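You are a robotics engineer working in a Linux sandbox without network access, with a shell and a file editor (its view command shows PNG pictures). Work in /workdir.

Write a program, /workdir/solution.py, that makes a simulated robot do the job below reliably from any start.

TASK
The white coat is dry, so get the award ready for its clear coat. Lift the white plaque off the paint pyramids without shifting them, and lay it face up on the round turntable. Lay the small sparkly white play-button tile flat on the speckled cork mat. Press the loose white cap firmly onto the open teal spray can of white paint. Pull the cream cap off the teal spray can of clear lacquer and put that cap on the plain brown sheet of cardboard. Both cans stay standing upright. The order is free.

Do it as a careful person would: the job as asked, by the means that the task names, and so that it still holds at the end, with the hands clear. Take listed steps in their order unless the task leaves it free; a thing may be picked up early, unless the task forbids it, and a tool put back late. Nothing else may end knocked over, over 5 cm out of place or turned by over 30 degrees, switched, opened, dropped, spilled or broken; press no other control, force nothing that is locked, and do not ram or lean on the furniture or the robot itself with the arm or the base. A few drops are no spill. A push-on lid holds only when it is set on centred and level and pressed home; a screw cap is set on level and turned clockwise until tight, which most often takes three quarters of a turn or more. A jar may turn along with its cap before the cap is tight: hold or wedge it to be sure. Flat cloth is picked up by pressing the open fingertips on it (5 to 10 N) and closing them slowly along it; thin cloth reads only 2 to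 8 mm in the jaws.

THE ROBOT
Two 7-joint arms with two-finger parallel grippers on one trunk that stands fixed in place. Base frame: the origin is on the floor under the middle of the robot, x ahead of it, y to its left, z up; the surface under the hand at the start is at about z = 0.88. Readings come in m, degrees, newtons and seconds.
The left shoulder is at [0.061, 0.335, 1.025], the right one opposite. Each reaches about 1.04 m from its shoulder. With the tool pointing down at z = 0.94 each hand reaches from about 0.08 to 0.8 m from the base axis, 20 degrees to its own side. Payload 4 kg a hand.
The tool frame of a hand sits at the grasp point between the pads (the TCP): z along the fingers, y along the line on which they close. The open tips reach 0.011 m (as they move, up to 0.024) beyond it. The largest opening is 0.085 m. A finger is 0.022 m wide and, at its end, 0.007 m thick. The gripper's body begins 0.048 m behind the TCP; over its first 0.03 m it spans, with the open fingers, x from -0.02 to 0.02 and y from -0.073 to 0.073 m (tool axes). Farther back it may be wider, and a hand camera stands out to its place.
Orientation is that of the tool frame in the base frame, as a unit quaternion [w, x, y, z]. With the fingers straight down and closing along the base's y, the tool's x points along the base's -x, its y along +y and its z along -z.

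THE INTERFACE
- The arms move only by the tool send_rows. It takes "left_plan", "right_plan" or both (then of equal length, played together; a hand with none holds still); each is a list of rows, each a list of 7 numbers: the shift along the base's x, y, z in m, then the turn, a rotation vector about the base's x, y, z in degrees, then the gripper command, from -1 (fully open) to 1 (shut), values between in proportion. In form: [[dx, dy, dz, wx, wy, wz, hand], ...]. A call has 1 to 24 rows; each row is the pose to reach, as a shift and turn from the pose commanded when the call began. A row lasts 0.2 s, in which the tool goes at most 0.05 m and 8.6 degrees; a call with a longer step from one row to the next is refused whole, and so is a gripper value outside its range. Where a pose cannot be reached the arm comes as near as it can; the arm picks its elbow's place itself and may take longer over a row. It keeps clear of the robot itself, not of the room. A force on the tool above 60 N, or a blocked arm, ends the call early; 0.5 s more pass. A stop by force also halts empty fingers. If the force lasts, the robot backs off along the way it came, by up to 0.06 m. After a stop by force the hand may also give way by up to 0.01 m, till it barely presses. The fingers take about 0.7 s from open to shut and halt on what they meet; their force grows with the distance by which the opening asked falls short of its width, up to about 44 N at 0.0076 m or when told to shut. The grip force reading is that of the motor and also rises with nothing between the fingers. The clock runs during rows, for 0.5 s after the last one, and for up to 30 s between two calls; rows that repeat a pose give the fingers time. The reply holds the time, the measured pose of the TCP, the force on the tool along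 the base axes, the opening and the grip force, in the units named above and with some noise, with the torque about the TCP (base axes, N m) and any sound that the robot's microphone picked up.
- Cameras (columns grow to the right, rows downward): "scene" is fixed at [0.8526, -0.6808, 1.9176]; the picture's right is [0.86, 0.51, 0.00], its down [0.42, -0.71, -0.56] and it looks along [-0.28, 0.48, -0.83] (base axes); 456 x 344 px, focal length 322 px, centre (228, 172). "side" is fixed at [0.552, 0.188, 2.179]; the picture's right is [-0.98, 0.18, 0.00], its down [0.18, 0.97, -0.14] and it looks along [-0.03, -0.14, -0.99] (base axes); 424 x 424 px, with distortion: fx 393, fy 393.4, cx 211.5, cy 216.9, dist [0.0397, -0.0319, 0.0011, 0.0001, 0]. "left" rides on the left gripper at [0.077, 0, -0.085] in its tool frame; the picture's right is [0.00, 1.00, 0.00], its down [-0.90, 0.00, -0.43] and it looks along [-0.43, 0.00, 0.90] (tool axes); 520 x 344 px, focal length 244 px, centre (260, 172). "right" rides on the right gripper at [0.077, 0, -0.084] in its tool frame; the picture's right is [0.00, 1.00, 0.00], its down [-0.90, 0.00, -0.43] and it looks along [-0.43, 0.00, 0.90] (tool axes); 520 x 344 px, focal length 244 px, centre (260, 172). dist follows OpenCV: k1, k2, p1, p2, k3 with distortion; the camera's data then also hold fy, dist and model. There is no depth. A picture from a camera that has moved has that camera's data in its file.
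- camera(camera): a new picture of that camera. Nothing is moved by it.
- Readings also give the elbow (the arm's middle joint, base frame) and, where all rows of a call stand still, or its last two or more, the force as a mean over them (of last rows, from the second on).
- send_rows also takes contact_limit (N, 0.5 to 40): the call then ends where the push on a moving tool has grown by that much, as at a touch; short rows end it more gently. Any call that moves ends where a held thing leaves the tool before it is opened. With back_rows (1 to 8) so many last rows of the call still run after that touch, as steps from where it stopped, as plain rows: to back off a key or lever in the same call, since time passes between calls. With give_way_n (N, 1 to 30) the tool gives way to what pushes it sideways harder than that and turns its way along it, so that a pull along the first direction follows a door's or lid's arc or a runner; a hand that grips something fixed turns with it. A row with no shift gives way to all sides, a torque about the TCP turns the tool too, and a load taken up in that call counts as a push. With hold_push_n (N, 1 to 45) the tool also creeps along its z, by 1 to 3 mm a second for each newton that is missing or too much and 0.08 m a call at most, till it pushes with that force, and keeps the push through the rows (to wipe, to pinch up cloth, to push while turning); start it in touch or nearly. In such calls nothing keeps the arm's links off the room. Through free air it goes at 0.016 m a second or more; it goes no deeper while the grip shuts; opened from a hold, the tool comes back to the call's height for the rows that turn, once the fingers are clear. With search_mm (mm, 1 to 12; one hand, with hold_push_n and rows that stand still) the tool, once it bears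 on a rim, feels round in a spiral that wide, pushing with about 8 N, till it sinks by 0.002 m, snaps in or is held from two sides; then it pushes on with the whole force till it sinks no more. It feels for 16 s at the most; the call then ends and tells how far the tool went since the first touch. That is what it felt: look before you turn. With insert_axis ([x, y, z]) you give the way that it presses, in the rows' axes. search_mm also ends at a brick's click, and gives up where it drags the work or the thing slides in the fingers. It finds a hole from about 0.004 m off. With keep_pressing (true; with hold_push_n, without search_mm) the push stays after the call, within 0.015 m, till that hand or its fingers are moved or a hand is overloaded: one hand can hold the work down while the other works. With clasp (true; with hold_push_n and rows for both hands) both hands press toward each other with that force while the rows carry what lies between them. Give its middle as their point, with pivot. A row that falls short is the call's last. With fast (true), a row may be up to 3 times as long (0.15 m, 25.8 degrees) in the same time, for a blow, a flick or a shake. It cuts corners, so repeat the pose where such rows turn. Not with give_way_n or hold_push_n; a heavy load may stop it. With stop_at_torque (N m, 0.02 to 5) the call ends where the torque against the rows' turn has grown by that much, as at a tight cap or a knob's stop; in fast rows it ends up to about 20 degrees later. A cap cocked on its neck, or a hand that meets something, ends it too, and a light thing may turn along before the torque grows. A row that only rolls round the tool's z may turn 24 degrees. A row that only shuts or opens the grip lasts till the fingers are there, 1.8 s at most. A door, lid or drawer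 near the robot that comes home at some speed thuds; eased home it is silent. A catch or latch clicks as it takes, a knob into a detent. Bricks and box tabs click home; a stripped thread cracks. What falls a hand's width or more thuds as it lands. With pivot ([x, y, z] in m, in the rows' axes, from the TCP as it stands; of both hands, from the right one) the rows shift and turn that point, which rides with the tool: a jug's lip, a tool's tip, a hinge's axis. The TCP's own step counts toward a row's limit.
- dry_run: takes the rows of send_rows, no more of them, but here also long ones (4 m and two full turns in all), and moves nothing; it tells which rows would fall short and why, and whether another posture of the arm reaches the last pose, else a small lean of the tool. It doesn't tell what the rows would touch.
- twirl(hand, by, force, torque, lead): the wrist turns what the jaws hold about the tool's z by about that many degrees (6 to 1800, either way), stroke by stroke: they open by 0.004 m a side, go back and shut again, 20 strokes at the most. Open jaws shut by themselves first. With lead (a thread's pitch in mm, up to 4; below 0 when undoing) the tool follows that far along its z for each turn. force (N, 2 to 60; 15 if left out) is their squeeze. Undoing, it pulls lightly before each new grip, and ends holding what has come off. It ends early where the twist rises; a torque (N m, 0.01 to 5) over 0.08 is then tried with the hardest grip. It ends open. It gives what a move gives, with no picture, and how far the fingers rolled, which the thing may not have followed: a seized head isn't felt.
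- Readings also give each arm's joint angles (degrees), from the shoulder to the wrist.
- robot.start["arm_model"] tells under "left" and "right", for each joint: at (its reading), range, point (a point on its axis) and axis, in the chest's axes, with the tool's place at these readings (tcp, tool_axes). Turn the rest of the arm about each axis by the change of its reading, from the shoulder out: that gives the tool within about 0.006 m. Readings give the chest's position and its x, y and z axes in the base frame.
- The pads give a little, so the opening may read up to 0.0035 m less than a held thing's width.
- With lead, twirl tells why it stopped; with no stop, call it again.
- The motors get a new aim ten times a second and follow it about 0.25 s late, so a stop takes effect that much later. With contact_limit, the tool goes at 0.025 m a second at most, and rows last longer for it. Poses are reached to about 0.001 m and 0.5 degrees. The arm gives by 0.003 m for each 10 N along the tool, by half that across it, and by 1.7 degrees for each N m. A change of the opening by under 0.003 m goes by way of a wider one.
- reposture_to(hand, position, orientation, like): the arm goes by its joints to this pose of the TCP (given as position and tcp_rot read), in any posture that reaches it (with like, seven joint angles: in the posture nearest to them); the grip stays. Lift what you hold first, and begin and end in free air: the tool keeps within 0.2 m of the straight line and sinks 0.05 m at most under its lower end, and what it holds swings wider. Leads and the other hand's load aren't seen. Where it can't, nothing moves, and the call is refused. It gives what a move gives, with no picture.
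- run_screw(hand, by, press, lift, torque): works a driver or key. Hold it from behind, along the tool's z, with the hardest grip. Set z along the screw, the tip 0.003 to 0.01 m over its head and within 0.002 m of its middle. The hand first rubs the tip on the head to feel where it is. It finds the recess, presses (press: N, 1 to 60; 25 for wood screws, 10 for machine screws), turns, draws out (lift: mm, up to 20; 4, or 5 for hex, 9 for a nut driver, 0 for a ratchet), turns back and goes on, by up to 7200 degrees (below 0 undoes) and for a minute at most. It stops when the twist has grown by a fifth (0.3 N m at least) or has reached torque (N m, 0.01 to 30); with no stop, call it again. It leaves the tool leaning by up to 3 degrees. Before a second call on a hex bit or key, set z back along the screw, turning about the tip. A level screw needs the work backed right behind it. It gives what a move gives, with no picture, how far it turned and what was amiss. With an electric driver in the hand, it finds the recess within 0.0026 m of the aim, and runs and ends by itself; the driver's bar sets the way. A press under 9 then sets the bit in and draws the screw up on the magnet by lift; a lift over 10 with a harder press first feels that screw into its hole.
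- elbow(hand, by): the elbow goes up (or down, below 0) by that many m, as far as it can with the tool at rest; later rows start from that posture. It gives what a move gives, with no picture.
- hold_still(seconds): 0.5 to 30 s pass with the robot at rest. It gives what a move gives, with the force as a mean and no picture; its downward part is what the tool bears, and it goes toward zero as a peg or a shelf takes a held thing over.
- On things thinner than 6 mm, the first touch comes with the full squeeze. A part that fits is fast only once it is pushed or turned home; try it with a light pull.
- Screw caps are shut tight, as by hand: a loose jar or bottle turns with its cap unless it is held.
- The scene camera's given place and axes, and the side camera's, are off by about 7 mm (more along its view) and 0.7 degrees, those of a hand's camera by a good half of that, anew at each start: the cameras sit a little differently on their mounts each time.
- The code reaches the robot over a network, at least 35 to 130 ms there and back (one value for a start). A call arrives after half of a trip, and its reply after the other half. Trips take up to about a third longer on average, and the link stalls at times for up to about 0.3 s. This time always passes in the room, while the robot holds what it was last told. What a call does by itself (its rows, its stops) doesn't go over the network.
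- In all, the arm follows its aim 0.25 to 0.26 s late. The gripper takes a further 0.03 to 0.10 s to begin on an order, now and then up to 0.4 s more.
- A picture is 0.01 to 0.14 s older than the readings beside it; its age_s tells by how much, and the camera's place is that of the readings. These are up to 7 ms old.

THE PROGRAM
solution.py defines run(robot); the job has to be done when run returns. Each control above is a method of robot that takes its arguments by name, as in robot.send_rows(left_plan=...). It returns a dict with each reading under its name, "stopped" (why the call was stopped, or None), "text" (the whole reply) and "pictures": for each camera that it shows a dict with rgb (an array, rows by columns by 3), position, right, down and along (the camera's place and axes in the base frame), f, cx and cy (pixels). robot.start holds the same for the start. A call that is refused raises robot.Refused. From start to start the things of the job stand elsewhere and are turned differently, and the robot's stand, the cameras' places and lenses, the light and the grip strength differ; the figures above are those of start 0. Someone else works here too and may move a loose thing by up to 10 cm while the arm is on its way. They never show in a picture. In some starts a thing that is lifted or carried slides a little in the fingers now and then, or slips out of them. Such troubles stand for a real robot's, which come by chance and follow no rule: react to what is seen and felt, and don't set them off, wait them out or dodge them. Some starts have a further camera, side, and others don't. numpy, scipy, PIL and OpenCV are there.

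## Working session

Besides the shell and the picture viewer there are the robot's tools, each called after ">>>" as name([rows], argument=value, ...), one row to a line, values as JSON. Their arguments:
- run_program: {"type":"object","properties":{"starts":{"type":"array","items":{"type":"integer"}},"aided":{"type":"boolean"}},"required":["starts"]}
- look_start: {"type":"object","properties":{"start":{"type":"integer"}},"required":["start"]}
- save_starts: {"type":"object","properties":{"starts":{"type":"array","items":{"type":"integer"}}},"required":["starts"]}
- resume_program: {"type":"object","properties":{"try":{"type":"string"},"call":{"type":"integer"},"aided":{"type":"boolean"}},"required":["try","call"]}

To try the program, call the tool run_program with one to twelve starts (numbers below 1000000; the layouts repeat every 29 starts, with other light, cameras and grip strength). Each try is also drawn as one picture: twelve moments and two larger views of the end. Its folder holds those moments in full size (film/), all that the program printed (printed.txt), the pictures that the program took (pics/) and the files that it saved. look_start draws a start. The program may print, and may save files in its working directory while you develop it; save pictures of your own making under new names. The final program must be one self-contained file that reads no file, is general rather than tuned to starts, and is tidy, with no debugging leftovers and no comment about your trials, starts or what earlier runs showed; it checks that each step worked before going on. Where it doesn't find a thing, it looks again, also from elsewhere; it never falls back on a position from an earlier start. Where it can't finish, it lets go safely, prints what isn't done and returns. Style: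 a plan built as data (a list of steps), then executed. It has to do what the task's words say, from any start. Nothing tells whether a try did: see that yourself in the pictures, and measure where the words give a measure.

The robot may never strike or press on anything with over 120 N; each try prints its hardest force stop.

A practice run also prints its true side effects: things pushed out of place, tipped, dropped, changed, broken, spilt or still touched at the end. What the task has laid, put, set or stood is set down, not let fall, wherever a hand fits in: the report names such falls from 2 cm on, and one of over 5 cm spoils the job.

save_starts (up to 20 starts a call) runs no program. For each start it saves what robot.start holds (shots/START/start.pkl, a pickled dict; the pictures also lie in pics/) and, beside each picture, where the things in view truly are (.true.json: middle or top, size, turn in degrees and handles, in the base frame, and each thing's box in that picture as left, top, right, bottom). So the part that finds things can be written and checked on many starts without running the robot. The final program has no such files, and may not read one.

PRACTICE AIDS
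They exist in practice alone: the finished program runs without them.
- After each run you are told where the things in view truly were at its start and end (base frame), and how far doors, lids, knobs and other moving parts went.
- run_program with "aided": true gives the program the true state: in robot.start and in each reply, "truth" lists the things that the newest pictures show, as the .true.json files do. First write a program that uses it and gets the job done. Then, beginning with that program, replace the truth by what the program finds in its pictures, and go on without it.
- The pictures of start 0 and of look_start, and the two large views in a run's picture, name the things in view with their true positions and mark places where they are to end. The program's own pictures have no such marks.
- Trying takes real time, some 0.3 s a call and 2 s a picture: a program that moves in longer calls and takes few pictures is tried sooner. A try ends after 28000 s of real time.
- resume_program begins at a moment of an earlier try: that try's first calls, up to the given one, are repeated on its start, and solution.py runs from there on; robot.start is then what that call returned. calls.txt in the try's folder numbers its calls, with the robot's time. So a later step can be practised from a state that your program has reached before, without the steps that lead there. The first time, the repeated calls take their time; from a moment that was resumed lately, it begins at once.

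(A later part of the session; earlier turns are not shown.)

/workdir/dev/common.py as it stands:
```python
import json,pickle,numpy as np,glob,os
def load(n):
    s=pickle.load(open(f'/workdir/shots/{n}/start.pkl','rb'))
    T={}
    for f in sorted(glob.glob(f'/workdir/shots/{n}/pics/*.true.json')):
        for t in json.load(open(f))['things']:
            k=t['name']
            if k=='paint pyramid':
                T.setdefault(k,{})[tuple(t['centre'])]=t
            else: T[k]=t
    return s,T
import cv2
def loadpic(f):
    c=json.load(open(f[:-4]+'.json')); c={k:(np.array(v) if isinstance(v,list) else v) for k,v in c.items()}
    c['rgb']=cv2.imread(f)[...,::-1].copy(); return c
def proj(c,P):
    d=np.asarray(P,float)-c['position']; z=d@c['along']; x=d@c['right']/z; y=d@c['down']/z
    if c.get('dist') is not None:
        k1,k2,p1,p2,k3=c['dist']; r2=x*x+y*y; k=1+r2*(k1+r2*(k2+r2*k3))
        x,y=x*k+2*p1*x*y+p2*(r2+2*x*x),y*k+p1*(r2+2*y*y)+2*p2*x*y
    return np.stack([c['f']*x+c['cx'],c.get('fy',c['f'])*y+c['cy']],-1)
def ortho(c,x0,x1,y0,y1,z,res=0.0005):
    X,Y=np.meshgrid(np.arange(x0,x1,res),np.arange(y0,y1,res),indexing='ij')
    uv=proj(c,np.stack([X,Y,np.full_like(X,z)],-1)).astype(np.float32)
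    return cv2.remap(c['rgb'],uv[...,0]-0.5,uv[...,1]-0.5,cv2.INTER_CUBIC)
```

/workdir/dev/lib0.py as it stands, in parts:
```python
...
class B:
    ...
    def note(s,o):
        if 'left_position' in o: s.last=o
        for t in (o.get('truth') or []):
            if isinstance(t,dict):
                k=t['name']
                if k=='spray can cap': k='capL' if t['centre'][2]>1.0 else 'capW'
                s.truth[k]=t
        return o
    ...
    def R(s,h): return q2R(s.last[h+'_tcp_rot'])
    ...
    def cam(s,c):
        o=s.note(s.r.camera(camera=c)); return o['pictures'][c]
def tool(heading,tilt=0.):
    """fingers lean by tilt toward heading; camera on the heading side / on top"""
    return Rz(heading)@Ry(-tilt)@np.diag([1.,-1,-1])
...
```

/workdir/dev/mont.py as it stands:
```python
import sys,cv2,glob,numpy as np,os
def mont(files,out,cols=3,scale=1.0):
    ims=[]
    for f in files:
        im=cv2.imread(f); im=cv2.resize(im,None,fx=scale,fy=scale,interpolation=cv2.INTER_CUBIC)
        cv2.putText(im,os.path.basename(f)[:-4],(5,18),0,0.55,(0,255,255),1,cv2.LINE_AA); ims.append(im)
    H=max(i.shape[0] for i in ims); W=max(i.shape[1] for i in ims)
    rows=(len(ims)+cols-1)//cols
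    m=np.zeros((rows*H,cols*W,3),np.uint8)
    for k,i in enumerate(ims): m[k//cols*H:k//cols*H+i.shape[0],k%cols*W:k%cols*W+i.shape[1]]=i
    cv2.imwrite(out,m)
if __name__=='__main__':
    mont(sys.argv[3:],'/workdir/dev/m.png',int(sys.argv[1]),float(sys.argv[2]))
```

```bash
cd /workdir/runs/; ls; cat *_start1/printed.txt | sed 's/ el \[[^]]*\]//; s/stop None//; s/.stopped., .text., .time., //; s/.chest position., .chest axes., .truth., .pictures.//' 
```

```text
003_start0
004_start0
005_start1
005_start5
 left t 10.3 p [0.3645, 0.2487, 1.0142] q [0.0, 0.992, -0.001, 0.129] F [0.1, 0.6, 0.3] T [0.0, 0.02, 0.0] op 0.0855 gf 0.0 J [15.0, -6.3, -4.0, 120.6, 5.5, 51.7, -21.8] 
cap grip left t 15.2 p [0.3895, 0.251, 0.9152] q [0.001, 0.991, 0.002, 0.132] F [0.5, 0.8, 0.0] T [0.01, 0.01, 0.0] op 0.0634 gf 43.7 J [14.3, 6.3, -3.2, 130.5, 10.0, 29.0, -25.8] 
 left t 18.1 p [0.391, 0.2507, 1.1314] q [0.0, 0.991, -0.003, 0.131] F [0.3, 1.0, -0.3] T [-0.01, 0.02, 0.01] op 0.0634 gf 43.2 J [13.4, -7.0, -3.3, 99.2, 4.1, 73.3, -17.0] 
    spray can cap [0.392, 0.251, 1.121] -90.0 0 [1.096, 1.147]
    spray can cap [0.668, -0.277, 1.061] -1.0 0 [1.036, 1.086]
    spray can cap [0.618, 0.269, 1.121] -90.0 0 [1.095, 1.146]
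    spray can cap [0.668, -0.277, 1.061] -1.0 0 [1.036, 1.086]
 left t 25.1 p [0.6195, 0.2701, 1.0857] q [-0.002, 0.991, 0.0, 0.133] F [-0.5, 0.0, -0.7] T [0.01, -0.02, 0.02] op 0.0634 gf 43.8 J [8.0, 23.5, 1.4, 71.4, 1.5, 69.9, -7.1] 
press left t 26.3 p [0.6195, 0.2702, 1.0833] q [-0.002, 0.991, 0.0, 0.133] F [0.1, -0.4, 0.0] T [-0.01, -0.03, -0.01] op 0.0634 gf 42.6 J [8.0, 23.5, 1.4, 71.7, 1.5, 69.6, -7.1] 
[] ["left joints allow a turn about the tool's z of", ]
press left t 27.4 p [0.6201, 0.2694, 1.0812] q [-0.002, 0.991, 0.0, 0.133] F [-0.8, 0.4, 0.2] T [0.01, -0.02, 0.01] op 0.0634 gf 43.7 J [8.0, 23.7, 1.4, 71.8, 1.5, 69.3, -7.2] 
[] ["left joints allow a turn about the tool's z of", ]
press left t 28.8 p [0.6199, 0.2696, 1.0799] q [-0.002, 0.991, 0.0, 0.133] F [0.0, 0.5, -0.5] T [0.02, 0.02, -0.03] op 0.0634 gf 44.3 J [8.0, 23.7, 1.4, 72.0, 1.5, 69.0, -7.2] 
[] ["left joints allow a turn about the tool's z of", ]
press left t 30.0 p [0.6203, 0.2694, 1.0778] q [-0.002, 0.991, 0.0, 0.133] F [0.1, -0.7, 0.1] T [0.0, 0.01, 0.01] op 0.0634 gf 43.3 J [8.0, 23.8, 1.4, 72.4, 1.5, 68.7, -7.2] 
[] ["left joints allow a turn about the tool's z of", ]
press left t 31.1 p [0.6202, 0.2695, 1.0755] q [-0.002, 0.991, 0.0, 0.133] F [0.0, -0.3, 0.2] T [-0.01, 0.01, -0.03] op 0.0634 gf 43.4 J [8.0, 23.8, 1.4, 72.7, 1.5, 68.3, -7.3] 
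[] ["left joints allow a turn about the tool's z of", ]
press left t 32.3 p [0.6195, 0.2694, 1.0731] q [-0.002, 0.991, 0.0, 0.133] F [-1.2, 0.1, 0.8] T [0.0, 0.05, -0.03] op 0.0634 gf 43.2 J [8.1, 23.8, 1.4, 73.2, 1.6, 67.9, -7.3] 
[] ["left joints allow a turn about the tool's z of", ]
press left t 33.5 p [0.6191, 0.2693, 1.0726] q [-0.001, 0.991, 0.001, 0.133] F [-1.8, 1.2, 2.1] T [0.0, 0.03, -0.02] op 0.0634 gf 43.9 J [8.0, 23.7, 1.4, 73.4, 1.5, 67.7, -7.3] 
[] ["left joints allow a turn about the tool's z of", ]
press left t 34.7 p [0.6194, 0.2691, 1.0726] q [-0.001, 0.991, 0.001, 0.134] F [-1.8, 0.5, 4.5] T [-0.01, 0.07, -0.02] op 0.0634 gf 43.9 J [8.1, 23.7, 1.4, 73.4, 1.5, 67.6, -7.4] 
[] ["left joints allow a turn about the tool's z of", ]
press left t 35.9 p [0.6194, 0.2695, 1.0725] q [0.0, 0.991, 0.0, 0.135] F [-2.4, -1.0, 6.7] T [-0.05, 0.09, 0.04] op 0.0634 gf 42.9 J [7.9, 23.7, 1.4, 73.6, 1.4, 67.5, -7.2] 
[] ["left joints allow a turn about the tool's z of", ]
press left t 37.0 p [0.6195, 0.2696, 1.0724] q [0.0, 0.991, 0.0, 0.136] F [-2.5, 0.3, 8.5] T [0.0, 0.13, -0.01] op 0.0634 gf 43.8 J [7.9, 23.6, 1.4, 73.7, 1.4, 67.2, -7.2] 
[] ["left joints allow a turn about the tool's z of", ]
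press left t 38.2 p [0.6188, 0.2693, 1.0714] q [0.001, 0.991, 0.0, 0.135] F [-3.0, 0.9, 11.2] T [-0.08, 0.24, -0.03] op 0.0634 gf 43.5 J [7.9, 23.6, 1.3, 73.9, 1.3, 67.1, -7.1] 
['heard: snap'] ["left joints allow a turn about the tool's z of", 'chest position', 'chest axes', 'heard', 'truth', 'pictures']
press left t 39.4 p [0.619, 0.2691, 1.0715] q [0.0, 0.991, 0.001, 0.135] F [-3.0, 1.4, 13.2] T [-0.07, 0.29, -0.05] op 0.0634 gf 43.6 J [7.9, 23.6, 1.3, 73.8, 1.4, 67.1, -7.2] 
[] ["left joints allow a turn about the tool's z of", ]
    white paint spray can [0.62, 0.27, 0.971] -99.0 0 [0.88, 1.061]
    white paint nozzle [0.62, 0.269, 1.072] None None None
    spray can cap [0.62, 0.269, 1.062] -90.0 0 [1.036, 1.087]
    spray can cap [0.668, -0.277, 1.061] -1.0 0 [1.036, 1.086]
pulltest left t 42.4 p [0.6204, 0.2684, 1.0832] q [-0.002, 0.991, 0.0, 0.132] F [-0.3, 0.0, -4.2] T [-0.02, 0.02, 0.01] op 0.0634 gf 43.6 J [8.1, 23.8, 1.4, 71.2, 1.5, 70.0, -7.3] 
    white paint spray can [0.62, 0.269, 0.982] -99.0 1 [0.891, 1.073]
    white paint nozzle [0.621, 0.268, 1.084] None None None
    spray can cap [0.621, 0.268, 1.073] -90.0 1 [1.048, 1.099]
    spray can cap [0.668, -0.277, 1.061] -1.0 0 [1.036, 1.086]
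 left t 44.8 p [0.6179, 0.2699, 1.0727] q [-0.002, 0.991, 0.0, 0.132] F [-0.3, -0.3, -4.7] T [0.0, 0.01, -0.03] op 0.0634 gf 43.7 J [8.0, 23.6, 1.4, 73.4, 1.5, 68.0, -7.2] 
 left t 49.2 p [0.45, 0.0482, 1.1978] q [0.099, 0.892, -0.373, 0.238] F [-0.1, -0.2, -0.6] T [0.03, -0.01, -0.02] op 0.0852 gf 0.2 J [18.3, 2.7, -13.8, 83.6, -6.5, 64.8, 14.7] 
 left t 51.6 p [0.5999, -0.2052, 1.1067] q [0.241, 0.718, -0.299, 0.58] F [-0.4, 0.2, -0.5] T [-0.01, -0.04, 0.01] op 0.0852 gf 0.0 J [35.0, 33.0, -13.8, 99.4, -5.9, -30.0, 12.2] 
 left t 52.8 p [0.5996, -0.2094, 1.0061] q [0.246, 0.716, -0.297, 0.582] F [0.9, -0.5, 0.2] T [0.03, 0.01, -0.03] op 0.0852 gf 0.0 J [35.4, 44.4, -13.9, 103.3, -2.8, -45.5, 11.1] 
 left t 54.5 p [0.6678, -0.2772, 0.9838] q [0.242, 0.716, -0.3, 0.582] F [0.2, -0.3, 0.3] T [0.02, 0.03, 0.0] op 0.0852 gf 0.0 J [37.9, 54.5, -12.2, 82.3, -3.2, -34.5, 12.5] 
can grip left t 57.3 p [0.6677, -0.2768, 0.9838] q [0.241, 0.719, -0.301, 0.578] F [-0.1, 1.0, -0.4] T [-0.02, -0.02, 0.0] op 0.0646 gf 43.0 J [37.9, 54.3, -12.1, 82.2, -3.4, -33.7, 12.5] 
 right t 59.4 p [0.6412, -0.2755, 1.1436] q [0.001, 0.985, -0.002, 0.17] F [-1.4, -0.2, 0.8] T [0.03, -0.02, 0.01] op 0.0851 gf 0.0 J [36.9, 29.2, 57.6, 63.6, -28.9, 79.7, 12.8] 
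 right t 61.2 p [0.668, -0.2769, 1.0669] q [0.0, 0.985, 0.002, 0.174] F [-0.5, 1.2, -1.2] T [-0.06, 0.03, -0.03] op 0.0851 gf 0.0 J [35.8, 33.7, 55.6, 71.7, -33.2, 68.7, 17.3] 
 right t 64.1 p [0.668, -0.2771, 1.0675] q [0.0, 0.985, 0.002, 0.174] F [0.0, -0.2, -0.2] T [0.01, 0.0, -0.01] op 0.0635 gf 43.3 J [35.8, 33.7, 55.7, 71.6, -33.1, 68.7, 17.3] 
pull right t 65.4 p [0.6681, -0.2771, 1.0675] q [0.0, 0.985, 0.002, 0.174] F [-0.6, -1.0, -1.7] T [0.02, -0.03, -0.01] op 0.0635 gf 43.6 J [35.8, 33.7, 55.7, 71.6, -33.1, 68.7, 17.3] 
    left [0.6, 0.0, 0.8] [0.6678, -0.2768, 0.9838] ["right joints allow a turn about the tool's z of", ]
pull right t 66.6 p [0.6683, -0.2773, 1.0688] q [0.0, 0.985, 0.002, 0.174] F [0.5, 0.1, -6.5] T [-0.04, -0.01, 0.01] op 0.0635 gf 43.2 J [35.7, 33.7, 55.6, 71.3, -33.0, 68.9, 17.2] 
    left [0.5, 1.0, 1.9] [0.668, -0.2768, 0.985] ["right joints allow a turn about the tool's z of", ]
pull right t 68.1 p [0.6678, -0.2774, 1.0741] q [0.0, 0.984, 0.002, 0.176] F [0.2, -0.4, -1.1] T [0.02, 0.01, -0.01] op 0.0635 gf 43.6 J [35.7, 33.4, 55.7, 70.8, -32.9, 69.5, 17.0] 
    left [0.2, 0.8, -0.1] [0.6671, -0.2764, 0.9838] ["right joints allow a turn about the tool's z of", 'chest position', 'chest axes', 'heard', 'truth', 'pictures']
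pull right t 69.3 p [0.668, -0.2775, 1.0756] q [0.0, 0.985, 0.003, 0.175] F [0.2, 0.1, -0.2] T [0.01, 0.01, 0.02] op 0.0635 gf 42.8 J [35.6, 33.4, 55.7, 70.5, -32.8, 69.9, 16.8] 
    left [-0.5, 0.6, 0.0] [0.6671, -0.2764, 0.9838] ["right joints allow a turn about the tool's z of", ]
pull right t 70.5 p [0.667, -0.2766, 1.0774] q [0.0, 0.985, 0.003, 0.175] F [0.2, -0.4, -0.5] T [-0.01, 0.02, -0.02] op 0.0635 gf 43.4 J [35.7, 33.3, 55.8, 70.3, -32.6, 70.1, 16.7] 
    left [-0.2, 0.2, -2.2] [0.6672, -0.2765, 0.9838] ["right joints allow a turn about the tool's z of", ]
pull right t 71.7 p [0.6674, -0.277, 1.0784] q [0.0, 0.985, 0.003, 0.175] F [0.6, -0.4, 0.6] T [0.02, 0.02, -0.02] op 0.0635 gf 43.1 J [35.6, 33.3, 55.7, 70.0, -32.6, 70.4, 16.6] 
    left [-1.5, 0.2, -3.1] [0.6673, -0.2765, 0.9838] ["right joints allow a turn about the tool's z of", ]
pull right t 72.9 p [0.6674, -0.2771, 1.0809] q [0.0, 0.985, 0.002, 0.175] F [0.2, 0.3, -0.7] T [-0.01, 0.01, 0.0] op 0.0635 gf 43.4 J [35.5, 33.2, 55.7, 69.7, -32.5, 70.7, 16.5] 
    left [-0.2, 0.1, -3.1] [0.6674, -0.2765, 0.9838] ["right joints allow a turn about the tool's z of", ]
pull right t 74.1 p [0.6676, -0.277, 1.0827] q [0.0, 0.985, 0.002, 0.175] F [0.2, -0.2, -0.3] T [-0.02, 0.02, -0.02] op 0.0635 gf 43.5 J [35.4, 33.2, 55.7, 69.3, -32.4, 71.0, 16.4] 
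    left [0.0, -0.1, -2.8] [0.6674, -0.2766, 0.9839] ["right joints allow a turn about the tool's z of", ]
pull right t 75.2 p [0.667, -0.2777, 1.0848] q [0.0, 0.985, 0.002, 0.175] F [0.3, 0.3, -0.7] T [-0.01, 0.03, 0.01] op 0.0635 gf 43.6 J [35.4, 33.0, 55.8, 69.2, -32.3, 71.3, 16.4] 
    left [-0.1, 0.1, -3.4] [0.6674, -0.2766, 0.9839] ["right joints allow a turn about the tool's z of", ]
pull right t 76.4 p [0.6677, -0.2774, 1.0874] q [0.0, 0.985, 0.002, 0.175] F [-0.2, -0.1, 1.0] T [0.01, 0.0, -0.02] op 0.0635 gf 44.2 J [35.2, 33.1, 55.7, 68.6, -32.3, 71.8, 16.1] 
    left [0.2, 0.3, -2.0] [0.6674, -0.2766, 0.9839] ["right joints allow a turn about the tool's z of", ]
pull right t 77.6 p [0.6675, -0.2773, 1.0894] q [0.0, 0.985, 0.002, 0.175] F [-0.2, 0.1, -0.1] T [-0.01, -0.01, -0.01] op 0.0635 gf 43.4 J [35.1, 33.0, 55.7, 68.2, -32.2, 72.1, 16.0] 
    left [0.3, -0.4, -2.7] [0.6674, -0.2766, 0.9839] ["right joints allow a turn about the tool's z of", ]
pull right t 78.8 p [0.6671, -0.2781, 1.0913] q [0.0, 0.985, 0.002, 0.175] F [0.6, 0.5, -0.3] T [0.0, -0.01, -0.02] op 0.0635 gf 43.0 J [35.1, 32.9, 55.7, 68.0, -32.1, 72.3, 16.0] 
    left [0.1, 0.0, -2.6] [0.6674, -0.2766, 0.9839] ["right joints allow a turn about the tool's z of", ]
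    lacquer spray can [0.668, -0.277, 0.971] -1.0 0 [0.88, 1.062]
    spray can cap [0.667, -0.277, 1.136] -1.0 0 [1.111, 1.161]
```

```bash
cd /workdir/runs/005_start1; ls film pics | tr '\n' ' '; cd ../../dev; python3 mont.py 2 1.6 ../runs/005_start1/film/{07,09,10,11}*.png; python3 -c "
import cv2; print(cv2.imread('m.png').shape)"
```

```text
film: 00_0s.png 01_6s.png 02_18s.png 03_24s.png 04_30s.png 05_41s.png 06_47s.png 07_59s.png 08_64s.png 09_69s.png 10_81s.png 11_81s.png  pics: 000_left.json 000_left.png 000_right.json 000_right.png 000_scene.json 000_scene.png 000_side.json 000_side.png 006_left.json 006_left.png 009_left.json 009_left.png 015_side.json 015_side.png 018_left.json 018_left.png 019_side.json 019_side.png 037_side.json 037_side.png 041_side.json 041_side.png 047_left.json 047_left.png 052_left.json 052_left.png 056_left.json 056_left.png 059_right.json 059_right.png 063_scene.json 063_scene.png 064_side.json 064_side.png 081_side.json 081_side.png 082_left.json 082_left.png (1280, 2048, 3)
```

View /workdir/runs/005_start1/film.png

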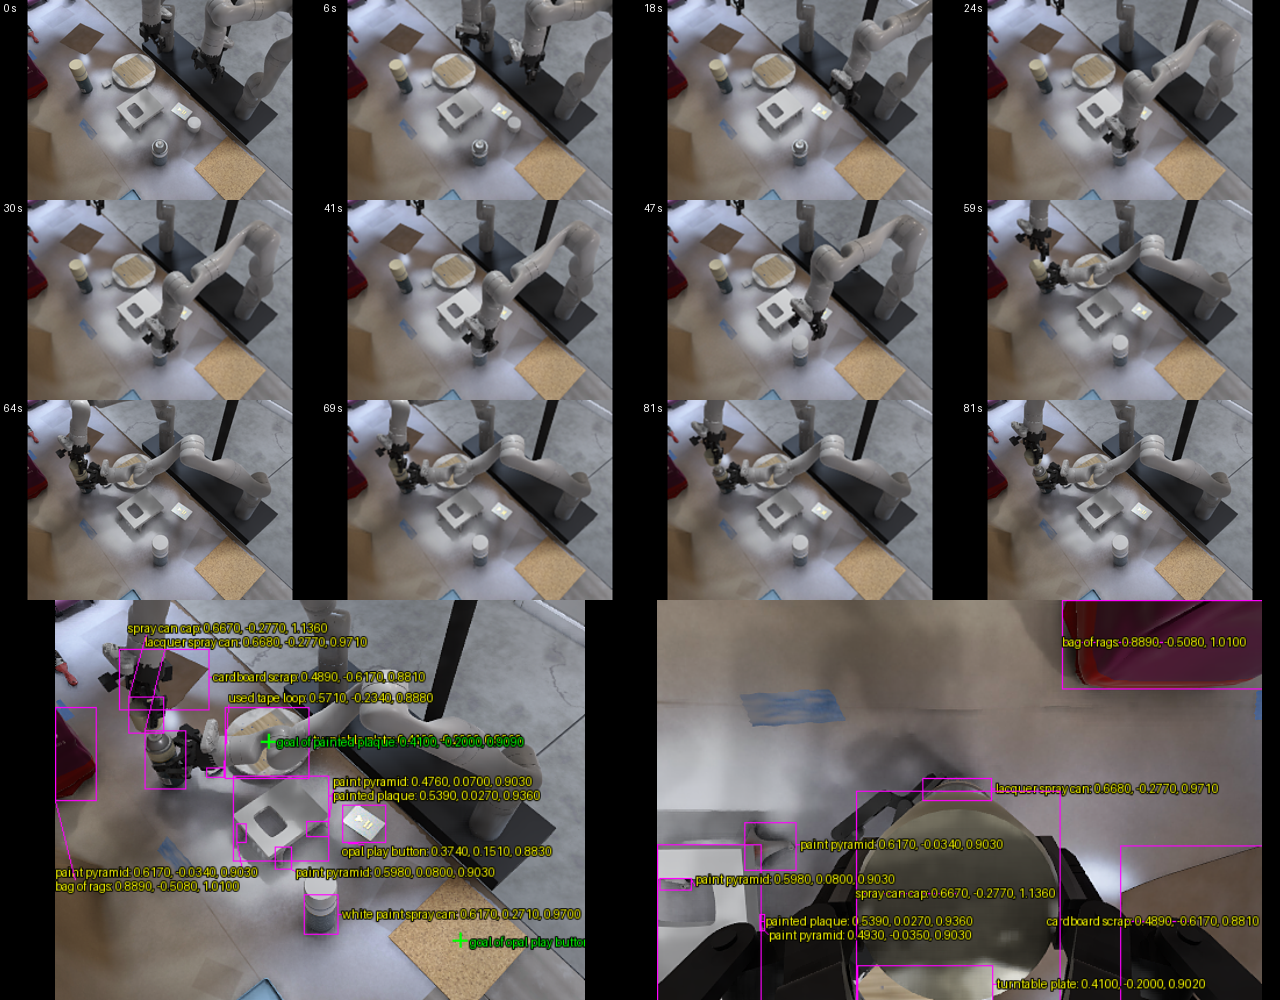

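```bash
cd /workdir/dev; python3 -c "
from common import *
from scipy.spatial.transform import Rotation as Rot
S=set()
for n in range(40):
    s,T=load(n)
    for h in ['left','right']:
        c=s['pictures'][h]; q=s[h+'_tcp_rot']; R=Rot.from_quat([*q[1:],q[0]]).as_matrix()
        S.add((h,c['rgb'].shape,c['f'],c['cx'],c['cy'],str(c.get('dist')),tuple(np.round(R.T@(c['position']-s[h+'_position']),3)),tuple(np.round(R.T@c['along'],2))))
for x in sorted(S): print(x)
"
cat > e4.py <<'E'
def both(b,goals):
    plans={}; n=1
    for h,(p,hd,tl) in goals.items():
        p0,h0,t0=b.st[h]
        n=max(n,int(np.ceil(max(np.linalg.norm(np.array(p)-p0)/0.048,np.hypot(hd-h0,tl-t0)/8.2))))
    for h,(p,hd,tl) in goals.items():
        p0,h0,t0=b.st[h]; R0=tool(h0,t0)
        plans[h+'_plan']=[[*map(float,(np.array(p)-p0)*f),*map(float,Rot.from_matrix(tool(h0+(hd-h0)*f,t0+(tl-t0)*f)@R0.T).as_rotvec(degrees=True)),-1] for f in np.arange(1,n+1)/n]+[]
        plans[h+'_plan'].append(plans[h+'_plan'][-1])
        b.st[h]=(np.array(p),hd,tl)
    o=b.note(b.r.send_rows(**plans))
    for h in goals:
        e=np.linalg.norm(b.p(h)-b.st[h][0])
        if e>0.004 or o['stopped']: print('SHORT',h,e,o['stopped'])
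        b.log.append((h,b.cam(h),{k:v for k,v in o.items() if k not in('pictures','truth')},None))
def run(robot):
    b=B(robot); b.st={'left':(b.p('left'),-180,0),'right':(b.p('right'),180,0)}
    b.log=[(h,robot.start['pictures'][h],{k:v for k,v in robot.start.items() if k not in('pictures','truth')},None) for h in robot.start['pictures']]
    both(b,{'left':([0.42,0.25,1.20],-95,5),'right':([0.42,-0.25,1.20],95,5)})
    both(b,{'left':([0.42,0.18,1.26],-10,25),'right':([0.44,-0.22,1.26],10,25)})
    both(b,{'left':([0.47,0.43,1.24],35,20),'right':([0.47,-0.53,1.24],-35,20)})
    pickle.dump(b.log,open('log.pkl','wb'))
    print(b.last['time'])
E
cat lib0.py e4.py > ../solution.py
```

```text
('left', (344, 520, 3), 243.9, 260.0, 172.0, 'None', (np.float64(0.074), np.float64(0.0), np.float64(-0.081)), (np.float64(-0.43), np.float64(0.0), np.float64(0.9)))
('left', (344, 520, 3), 243.9, 260.0, 172.0, 'None', (np.float64(0.075), np.float64(-0.0), np.float64(-0.082)), (np.float64(-0.43), np.float64(-0.0), np.float64(0.9)))
('left', (344, 520, 3), 243.9, 260.0, 172.0, 'None', (np.float64(0.076), np.float64(-0.0), np.float64(-0.085)), (np.float64(-0.43), np.float64(-0.0), np.float64(0.9)))
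('left', (344, 520, 3), 243.9, 260.0, 172.0, 'None', (np.float64(0.076), np.float64(0.0), np.float64(-0.084)), (np.float64(-0.43), np.float64(-0.0), np.float64(0.9)))
('left', (344, 520, 3), 243.9, 260.0, 172.0, 'None', (np.float64(0.076), np.float64(0.001), np.float64(-0.085)), (np.float64(-0.43), np.float64(-0.0), np.float64(0.9)))
('left', (344, 520, 3), 243.9, 260.0, 172.0, 'None', (np.float64(0.076), np.float64(0.001), np.float64(-0.084)), (np.float64(-0.43), np.float64(-0.0), np.float64(0.9)))
('left', (344, 520, 3), 243.9, 260.0, 172.0, 'None', (np.float64(0.077), np.float64(-0.001), np.float64(-0.085)), (np.float64(-0.43), np.float64(0.0), np.float64(0.9)))
('left', (344, 520, 3), 243.9, 260.0, 172.0, 'None', (np.float64(0.077), np.float64(-0.001), np.float64(-0.084)), (np.float64(-0.43), np.float64(-0.0), np.float64(0.9)))
('left', (344, 520, 3), 243.9, 260.0, 172.0, 'None', (np.float64(0.077), np.float64(-0.0), np.float64(-0.085)), (np.float64(-0.43), np.float64(-0.0), np.float64(0.9)))
('left', (344, 520, 3), 243.9, 260.0, 172.0, 'None', (np.float64(0.077), np.float64(0.001), np.float64(-0.085)), (np.float64(-0.43), np.float64(0.0), np.float64(0.9)))
('left', (344, 520, 3), 243.9, 260.0, 172.0, 'None', (np.float64(0.077), np.float64(0.001), np.float64(-0.084)), (np.float64(-0.43), np.float64(0.0), np.float64(0.9)))
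('left', (344, 520, 3), 243.9, 260.0, 172.0, 'None', (np.float64(0.078), np.float64(-0.001), np.float64(-0.085)), (np.float64(-0.43), np.float64(0.0), np.float64(0.9)))
('left', (344, 520, 3), 243.9, 260.0, 172.0, 'None', (np.float64(0.078), np.float64(0.0), np.float64(-0.085)), (np.float64(-0.43), np.float64(0.0), np.float64(0.9)))
('left', (344, 520, 3), 243.9, 260.0, 172.0, 'None', (np.float64(0.078), np.float64(-0.0), np.float64(-0.084)), (np.float64(-0.43), np.float64(0.0), np.float64(0.9)))
('left', (344, 520, 3), 243.9, 260.0, 172.0, 'None', (np.float64(0.078), np.float64(0.001), np.float64(-0.085)), (np.float64(-0.43), np.float64(-0.0), np.float64(0.9)))
('left', (344, 520, 3), 243.9, 260.0, 172.0, 'None', (np.float64(0.078), np.float64(0.001), np.float64(-0.084)), (np.float64(-0.43), np.float64(-0.0), np.float64(0.9)))
('left', (344, 520, 3), 243.9, 260.0, 172.0, 'None', (np.float64(0.079), np.float64(0.001), np.float64(-0.084)), (np.float64(-0.43), np.float64(-0.0), np.float64(0.9)))
('right', (344, 520, 3), 243.9, 260.0, 172.0, 'None', (np.float64(0.076), np.float64(-0.0), np.float64(-0.086)), (np.float64(-0.43), np.float64(0.0), np.float64(0.9)))
('right', (344, 520, 3), 243.9, 260.0, 172.0, 'None', (np.float64(0.076), np.float64(0.0), np.float64(-0.085)), (np.float64(-0.43), np.float64(0.0), np.float64(0.9)))
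('right', (344, 520, 3), 243.9, 260.0, 172.0, 'None', (np.float64(0.077), np.float64(-0.001), np.float64(-0.086)), (np.float64(-0.43), np.float64(-0.0), np.float64(0.9)))
('right', (344, 520, 3), 243.9, 260.0, 172.0, 'None', (np.float64(0.077), np.float64(-0.001), np.float64(-0.085)), (np.float64(-0.43), np.float64(0.0), np.float64(0.9)))
('right', (344, 520, 3), 243.9, 260.0, 172.0, 'None', (np.float64(0.077), np.float64(0.0), np.float64(-0.086)), (np.float64(-0.43), np.float64(-0.0), np.float64(0.9)))
('right', (344, 520, 3), 243.9, 260.0, 172.0, 'None', (np.float64(0.077), np.float64(-0.0), np.float64(-0.085)), (np.float64(-0.43), np.float64(-0.0), np.float64(0.9)))
('right', (344, 520, 3), 243.9, 260.0, 172.0, 'None', (np.float64(0.078), np.float64(0.0), np.float64(-0.085)), (np.float64(-0.43), np.float64(0.0), np.float64(0.9)))
```

>>> run_program(starts=[2,3,9,12], aided=true)

```text
start 2: the program ran to its end; ended at 10 s after 9 calls; force stops 0; side effects: none; picture: runs/006_start2/film.png
truly, at the start (base frame, m): painted plaque middle [0.539, -0.023, 0.936], turned -90.0 degrees; turntable top [0.41, -0.25, 0.909], turned -90.0 degrees; opal play button middle [0.361, 0.097, 0.883], turned 7.0 degrees; cork mat top [0.499, 0.366, 0.885], turned -89.0 degrees; white paint spray can middle [0.751, 0.115, 0.97], turned 95.0 degrees; lacquer spray can middle [0.794, -0.326, 0.97], turned 172.0 degrees; cardboard scrap middle [0.435, -0.563, 0.881], turned 114.0 degrees; turntable plate middle [0.41, -0.25, 0.902], turned to 0.0 degrees (shut 0.0, open 360.0); spray can cap middle [0.39, 0.2, 0.905], turned -90.0 degrees; paint pyramid middle [0.476, 0.02, 0.903], turned -91.0 degrees; paint pyramid middle [0.493, -0.085, 0.903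], turned -79.0 degrees; used tape loop middle [0.571, -0.283, 0.888], turned -95.0 degrees; paint pyramid middle [0.598, 0.03, 0.903], turned -52.0 degrees; paint pyramid middle [0.617, -0.084, 0.903], turned -82.0 degrees; white paint nozzle middle [0.751, 0.115, 1.072], slid to -0.0 (shut 0.0, open 0.003); cork mat middle [0.499, 0.366, 0.882], turned -87.0 degrees
truly, at the end (base frame, m): painted plaque middle [0.539, -0.023, 0.936], turned -90.0 degrees; turntable top [0.41, -0.25, 0.909], turned -90.0 degrees; opal play button middle [0.361, 0.097, 0.883], turned 7.0 degrees; cork mat top [0.499, 0.366, 0.885], turned -89.0 degrees; white paint spray can middle [0.751, 0.115, 0.97], turned 95.0 degrees; lacquer spray can middle [0.794, -0.326, 0.97], turned 172.0 degrees; cardboard scrap middle [0.435, -0.563, 0.881], turned 114.0 degrees; cork mat middle [0.499, 0.366, 0.882], turned -87.0 degrees; mixing cup middle [0.575, 0.565, 0.908], turned -90.0 degrees; spray can cap middle [0.39, 0.2, 0.905], turned -90.0 degrees; spray can cap middle [0.794, -0.326, 1.061], turned 172.0 degrees; hot glue gun middle [0.724, 0.615, 0.949], turned -180.0 degrees; glue gun trigger middle [0.729, 0.615, 0.935], slid to -0.0 (shut 0.0, open 0.01); used tape loop middle [0.571, -0.283, 0.888], turned -95.0 degrees; turntable plate middle [0.41, -0.25, 0.902], turned to 0.0 degrees (shut 0.0, open 360.0)
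truly, parts that move: turntable plate turns from 0 (shut) to 360 (open) degrees: 0 at the start, 0 to 0 on the way, 0 at the end; white paint nozzle slides from 0 (shut) to 3 (open) mm: -0 at the start, -0 to -0 on the way, -0 at the end; glue gun trigger slides from 0 (shut) to 10 (open) mm: -0 at the start, -0 to -0 on the way, -0 at the end
9.7

start 3: the program ran to its end; ended at 9 s after 9 calls; force stops 0; side effects: none; picture: runs/006_start3/film.png
truly, at the start (base frame, m): painted plaque middle [0.539, -0.023, 0.936], turned -90.0 degrees; turntable top [0.41, -0.25, 0.909], turned -90.0 degrees; opal play button middle [0.524, 0.139, 0.883], turned 6.0 degrees; cork mat top [0.407, 0.429, 0.885], turned -86.0 degrees; white paint spray can middle [0.624, 0.298, 0.97], turned 25.0 degrees; lacquer spray can middle [0.762, -0.325, 0.97], turned 71.0 degrees; cardboard scrap middle [0.511, -0.533, 0.881], turned 15.0 degrees; white paint nozzle middle [0.624, 0.298, 1.072], slid to -0.0 (shut 0.0, open 0.003); spray can cap middle [0.39, 0.2, 0.905], turned -90.0 degrees; paint pyramid middle [0.493, -0.085, 0.903], turned -79.0 degrees; cork mat middle [0.407, 0.429, 0.882], turned -84.0 degrees; paint pyramid middle [0.476, 0.02, 0.903], turned -91.0 degrees; turntable plate middle [0.41, -0.25, 0.902], turned to 0.0 degrees (shut 0.0, open 360.0); paint pyramid middle [0.617, -0.084, 0.903], turned -82.0 degrees; paint pyramid middle [0.598, 0.03, 0.903], turned -52.0 degrees; used tape loop middle [0.571, -0.284, 0.888], turned -95.0 degrees
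truly, at the end (base frame, m): painted plaque middle [0.539, -0.023, 0.936], turned -90.0 degrees; turntable top [0.41, -0.25, 0.909], turned -90.0 degrees; opal play button middle [0.524, 0.139, 0.883], turned 6.0 degrees; cork mat top [0.407, 0.429, 0.885], turned -86.0 degrees; white paint spray can middle [0.624, 0.298, 0.97], turned 25.0 degrees; lacquer spray can middle [0.762, -0.325, 0.97], turned 71.0 degrees; cardboard scrap middle [0.511, -0.533, 0.881], turned 15.0 degrees; white paint nozzle middle [0.624, 0.298, 1.072], slid to -0.0 (shut 0.0, open 0.003); cork mat middle [0.407, 0.429, 0.882], turned -84.0 degrees; mixing cup middle [0.575, 0.565, 0.908], turned -90.0 degrees; spray can cap middle [0.762, -0.325, 1.061], turned 71.0 degrees; spray can cap middle [0.39, 0.2, 0.905], turned -90.0 degrees; hot glue gun middle [0.725, 0.615, 0.949], turned 180.0 degrees; used tape loop middle [0.571, -0.284, 0.888], turned -95.0 degrees; turntable plate middle [0.41, -0.25, 0.902], turned to 0.0 degrees (shut 0.0, open 360.0)
truly, parts that move: white paint nozzle slides from 0 (shut) to 3 (open) mm: -0 at the start, -0 to -0 on the way, -0 at the end; turntable plate turns from 0 (shut) to 360 (open) degrees: 0 at the start, 0 to 0 on the way, 0 at the end
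8.5

start 9: the program ran to its end; ended at 9 s after 9 calls; force stops 0; side effects: none; picture: runs/006_start9/film.png
truly, at the start (base frame, m): painted plaque middle [0.439, -0.023, 0.936], turned -90.0 degrees; turntable top [0.31, -0.25, 0.909], turned -90.0 degrees; opal play button middle [0.264, 0.076, 0.883], turned -19.0 degrees; cork mat top [0.297, 0.496, 0.885], turned 165.0 degrees; white paint spray can middle [0.541, 0.322, 0.97], turned -37.0 degrees; lacquer spray can middle [0.668, -0.545, 0.97], turned -171.0 degrees; cardboard scrap middle [0.339, -0.596, 0.881], turned 175.0 degrees; white paint nozzle middle [0.541, 0.322, 1.072], slid to -0.0 (shut 0.0, open 0.003); spray can cap middle [0.29, 0.2, 0.905], turned -90.0 degrees; paint pyramid middle [0.393, -0.085, 0.903], turned -79.0 degrees; turntable plate middle [0.31, -0.25, 0.902], turned to 0.0 degrees (shut 0.0, open 360.0); paint pyramid middle [0.376, 0.02, 0.903], turned -91.0 degrees; paint pyramid middle [0.498, 0.03, 0.903], turned -52.0 degrees; paint pyramid middle [0.517, -0.084, 0.903], turned -82.0 degrees; used tape loop middle [0.471, -0.284, 0.888], turned -95.0 degrees; cork mat middle [0.297, 0.496, 0.882], turned 166.0 degrees
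truly, at the end (base frame, m): painted plaque middle [0.439, -0.023, 0.936], turned -90.0 degrees; turntable top [0.31, -0.25, 0.909], turned -90.0 degrees; opal play button middle [0.264, 0.076, 0.883], turned -19.0 degrees; cork mat top [0.297, 0.496, 0.885], turned 165.0 degrees; white paint spray can middle [0.541, 0.322, 0.97], turned -37.0 degrees; lacquer spray can middle [0.668, -0.545, 0.97], turned -171.0 degrees; cardboard scrap middle [0.339, -0.596, 0.881], turned 175.0 degrees; white paint nozzle middle [0.541, 0.322, 1.072], slid to -0.0 (shut 0.0, open 0.003); spray can cap middle [0.668, -0.545, 1.061], turned -171.0 degrees; mixing cup middle [0.475, 0.565, 0.908], turned -90.0 degrees; hot glue gun middle [0.625, 0.615, 0.949], turned 180.0 degrees; bag of rags middle [0.789, -0.558, 1.01]; cork mat middle [0.297, 0.496, 0.882], turned 166.0 degrees; lid middle [0.65, 0.735, 1.008], turned -80.0 degrees; used tape loop middle [0.471, -0.284, 0.888], turned -95.0 degrees; spray can cap middle [0.29, 0.2, 0.905], turned -90.0 degrees
truly, parts that move: white paint nozzle slides from 0 (shut) to 3 (open) mm: -0 at the start, -0 to -0 on the way, -0 at the end; turntable plate turns from 0 (shut) to 360 (open) degrees: 0 at the start, 0 to 0 on the way, 0 at the end; glue gun trigger slides from 0 (shut) to 10 (open) mm: -0 at the start, -0 to -0 on the way, -0 at the end
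8.6

start 12: the program ran to its end; ended at 9 s after 9 calls; force stops 0; side effects: none; picture: runs/006_start12/film.png
truly, at the start (base frame, m): painted plaque middle [0.589, 0.027, 0.936], turned -90.0 degrees; turntable top [0.46, -0.2, 0.909], turned -90.0 degrees; opal play button middle [0.355, 0.193, 0.883], turned 100.0 degrees; cork mat top [0.44, 0.514, 0.885], turned -107.0 degrees; white paint spray can middle [0.779, 0.141, 0.97], turned -95.0 degrees; lacquer spray can middle [0.687, -0.154, 0.97], turned 66.0 degrees; cardboard scrap middle [0.446, -0.557, 0.881], turned -129.0 degrees; turntable plate middle [0.46, -0.2, 0.902], turned to 0.0 degrees (shut 0.0, open 360.0); paint pyramid middle [0.543, -0.035, 0.903], turned -79.0 degrees; spray can cap middle [0.44, 0.25, 0.905], turned -90.0 degrees; spray can cap middle [0.687, -0.154, 1.061], turned 66.0 degrees; paint pyramid middle [0.526, 0.07, 0.903], turned -91.0 degrees; used tape loop middle [0.621, -0.234, 0.888], turned -95.0 degrees; paint pyramid middle [0.667, -0.034, 0.903], turned -82.0 degrees; paint pyramid middle [0.648, 0.08, 0.903], turned -52.0 degrees
truly, at the end (base frame, m): painted plaque middle [0.589, 0.027, 0.936], turned -90.0 degrees; turntable top [0.46, -0.2, 0.909], turned -90.0 degrees; opal play button middle [0.355, 0.193, 0.883], turned 100.0 degrees; cork mat top [0.44, 0.514, 0.885], turned -107.0 degrees; white paint spray can middle [0.779, 0.141, 0.97], turned -95.0 degrees; lacquer spray can middle [0.687, -0.154, 0.97], turned 66.0 degrees; cardboard scrap middle [0.446, -0.557, 0.881], turned -129.0 degrees; cork mat middle [0.44, 0.514, 0.882], turned -105.0 degrees; spray can cap middle [0.44, 0.25, 0.905], turned -90.0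 degrees; mixing cup middle [0.625, 0.615, 0.908], turned -90.0 degrees
truly, parts that move: turntable plate turns from 0 (shut) to 360 (open) degrees: 0 at the start, 0 to 0 on the way, 0 at the end; white paint nozzle slides from 0 (shut) to 3 (open) mm: -0 at the start, -0 to -0 on the way, -0 at the end
8.6
```

```bash
cd /workdir/runs; ls -la --time-style=full-iso 006*/ | head -40; cd ../dev; python3 mont.py 4 0.9 $(for d in ../runs/006_start{2,9}; do ls $d/pics/*left.png; ls $d/pics/*right.png; done)
```

```text
006_start12/:
total 6296
drwxr-xr-x  4 agent agent    4096 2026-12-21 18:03:52.647681349 +0000 .
drwxr-xr-x 10 agent agent    4096 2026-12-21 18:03:28.139680176 +0000 ..
-rw-r--r--  1 agent agent     144 1970-01-01 00:00:00.000000000 +0000 calls.txt
drwxr-xr-x  2 agent agent    4096 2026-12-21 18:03:52.631681348 +0000 film
-rw-r--r--  1 agent agent 1091347 1970-01-01 00:00:00.000000000 +0000 film.png
-rw-r--r--  1 agent agent 5317372 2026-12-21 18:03:43.003680887 +0000 log.pkl
drwxr-xr-x  2 agent agent    4096 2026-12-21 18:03:42.977327907 +0000 pics
-rw-r--r--  1 agent agent       4 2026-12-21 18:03:43.003680887 +0000 printed.txt
-rw-r--r--  1 agent agent    4107 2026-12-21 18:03:23.828906507 +0000 solution.py

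006_start2/:
total 6308
drwxr-xr-x  4 agent agent    4096 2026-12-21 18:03:50.151681229 +0000 .
drwxr-xr-x 10 agent agent    4096 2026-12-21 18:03:28.139680176 +0000 ..
-rw-r--r--  1 agent agent     144 1970-01-01 00:00:00.000000000 +0000 calls.txt
drwxr-xr-x  2 agent agent    4096 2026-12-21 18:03:50.139681229 +0000 film
-rw-r--r--  1 agent agent 1102158 1970-01-01 00:00:00.000000000 +0000 film.png
-rw-r--r--  1 agent agent 5317364 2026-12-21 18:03:40.599680772 +0000 log.pkl
drwxr-xr-x  2 agent agent    4096 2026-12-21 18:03:40.573481761 +0000 pics
-rw-r--r--  1 agent agent       4 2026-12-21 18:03:40.599680772 +0000 printed.txt
-rw-r--r--  1 agent agent    4107 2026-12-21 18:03:21.771882998 +0000 solution.py

006_start3/:
total 6272
drwxr-xr-x  4 agent agent    4096 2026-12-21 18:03:56.059681512 +0000 .
drwxr-xr-x 10 agent agent    4096 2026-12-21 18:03:28.139680176 +0000 ..
-rw-r--r--  1 agent agent     144 1970-01-01 00:00:00.000000000 +0000 calls.txt
drwxr-xr-x  2 agent agent    4096 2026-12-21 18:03:56.043681511 +0000 film
-rw-r--r--  1 agent agent 1067403 1970-01-01 00:00:00.000000000 +0000 film.png
-rw-r--r--  1 agent agent 5317383 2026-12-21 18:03:46.083681034 +0000 log.pkl
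drwxr-xr-x  2 agent agent    4096 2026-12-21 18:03:46.060720795 +0000 pics
-rw-r--r--  1 agent agent       4 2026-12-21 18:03:46.083681034 +0000 printed.txt
-rw-r--r--  1 agent agent    4107 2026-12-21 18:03:28.149362295 +0000 solution.py

006_start9/:
total 6240
drwxr-xr-x  4 agent agent    4096 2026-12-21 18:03:51.719681304 +0000 .
drwxr-xr-x 10 agent agent    4096 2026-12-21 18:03:28.139680176 +0000 ..
```

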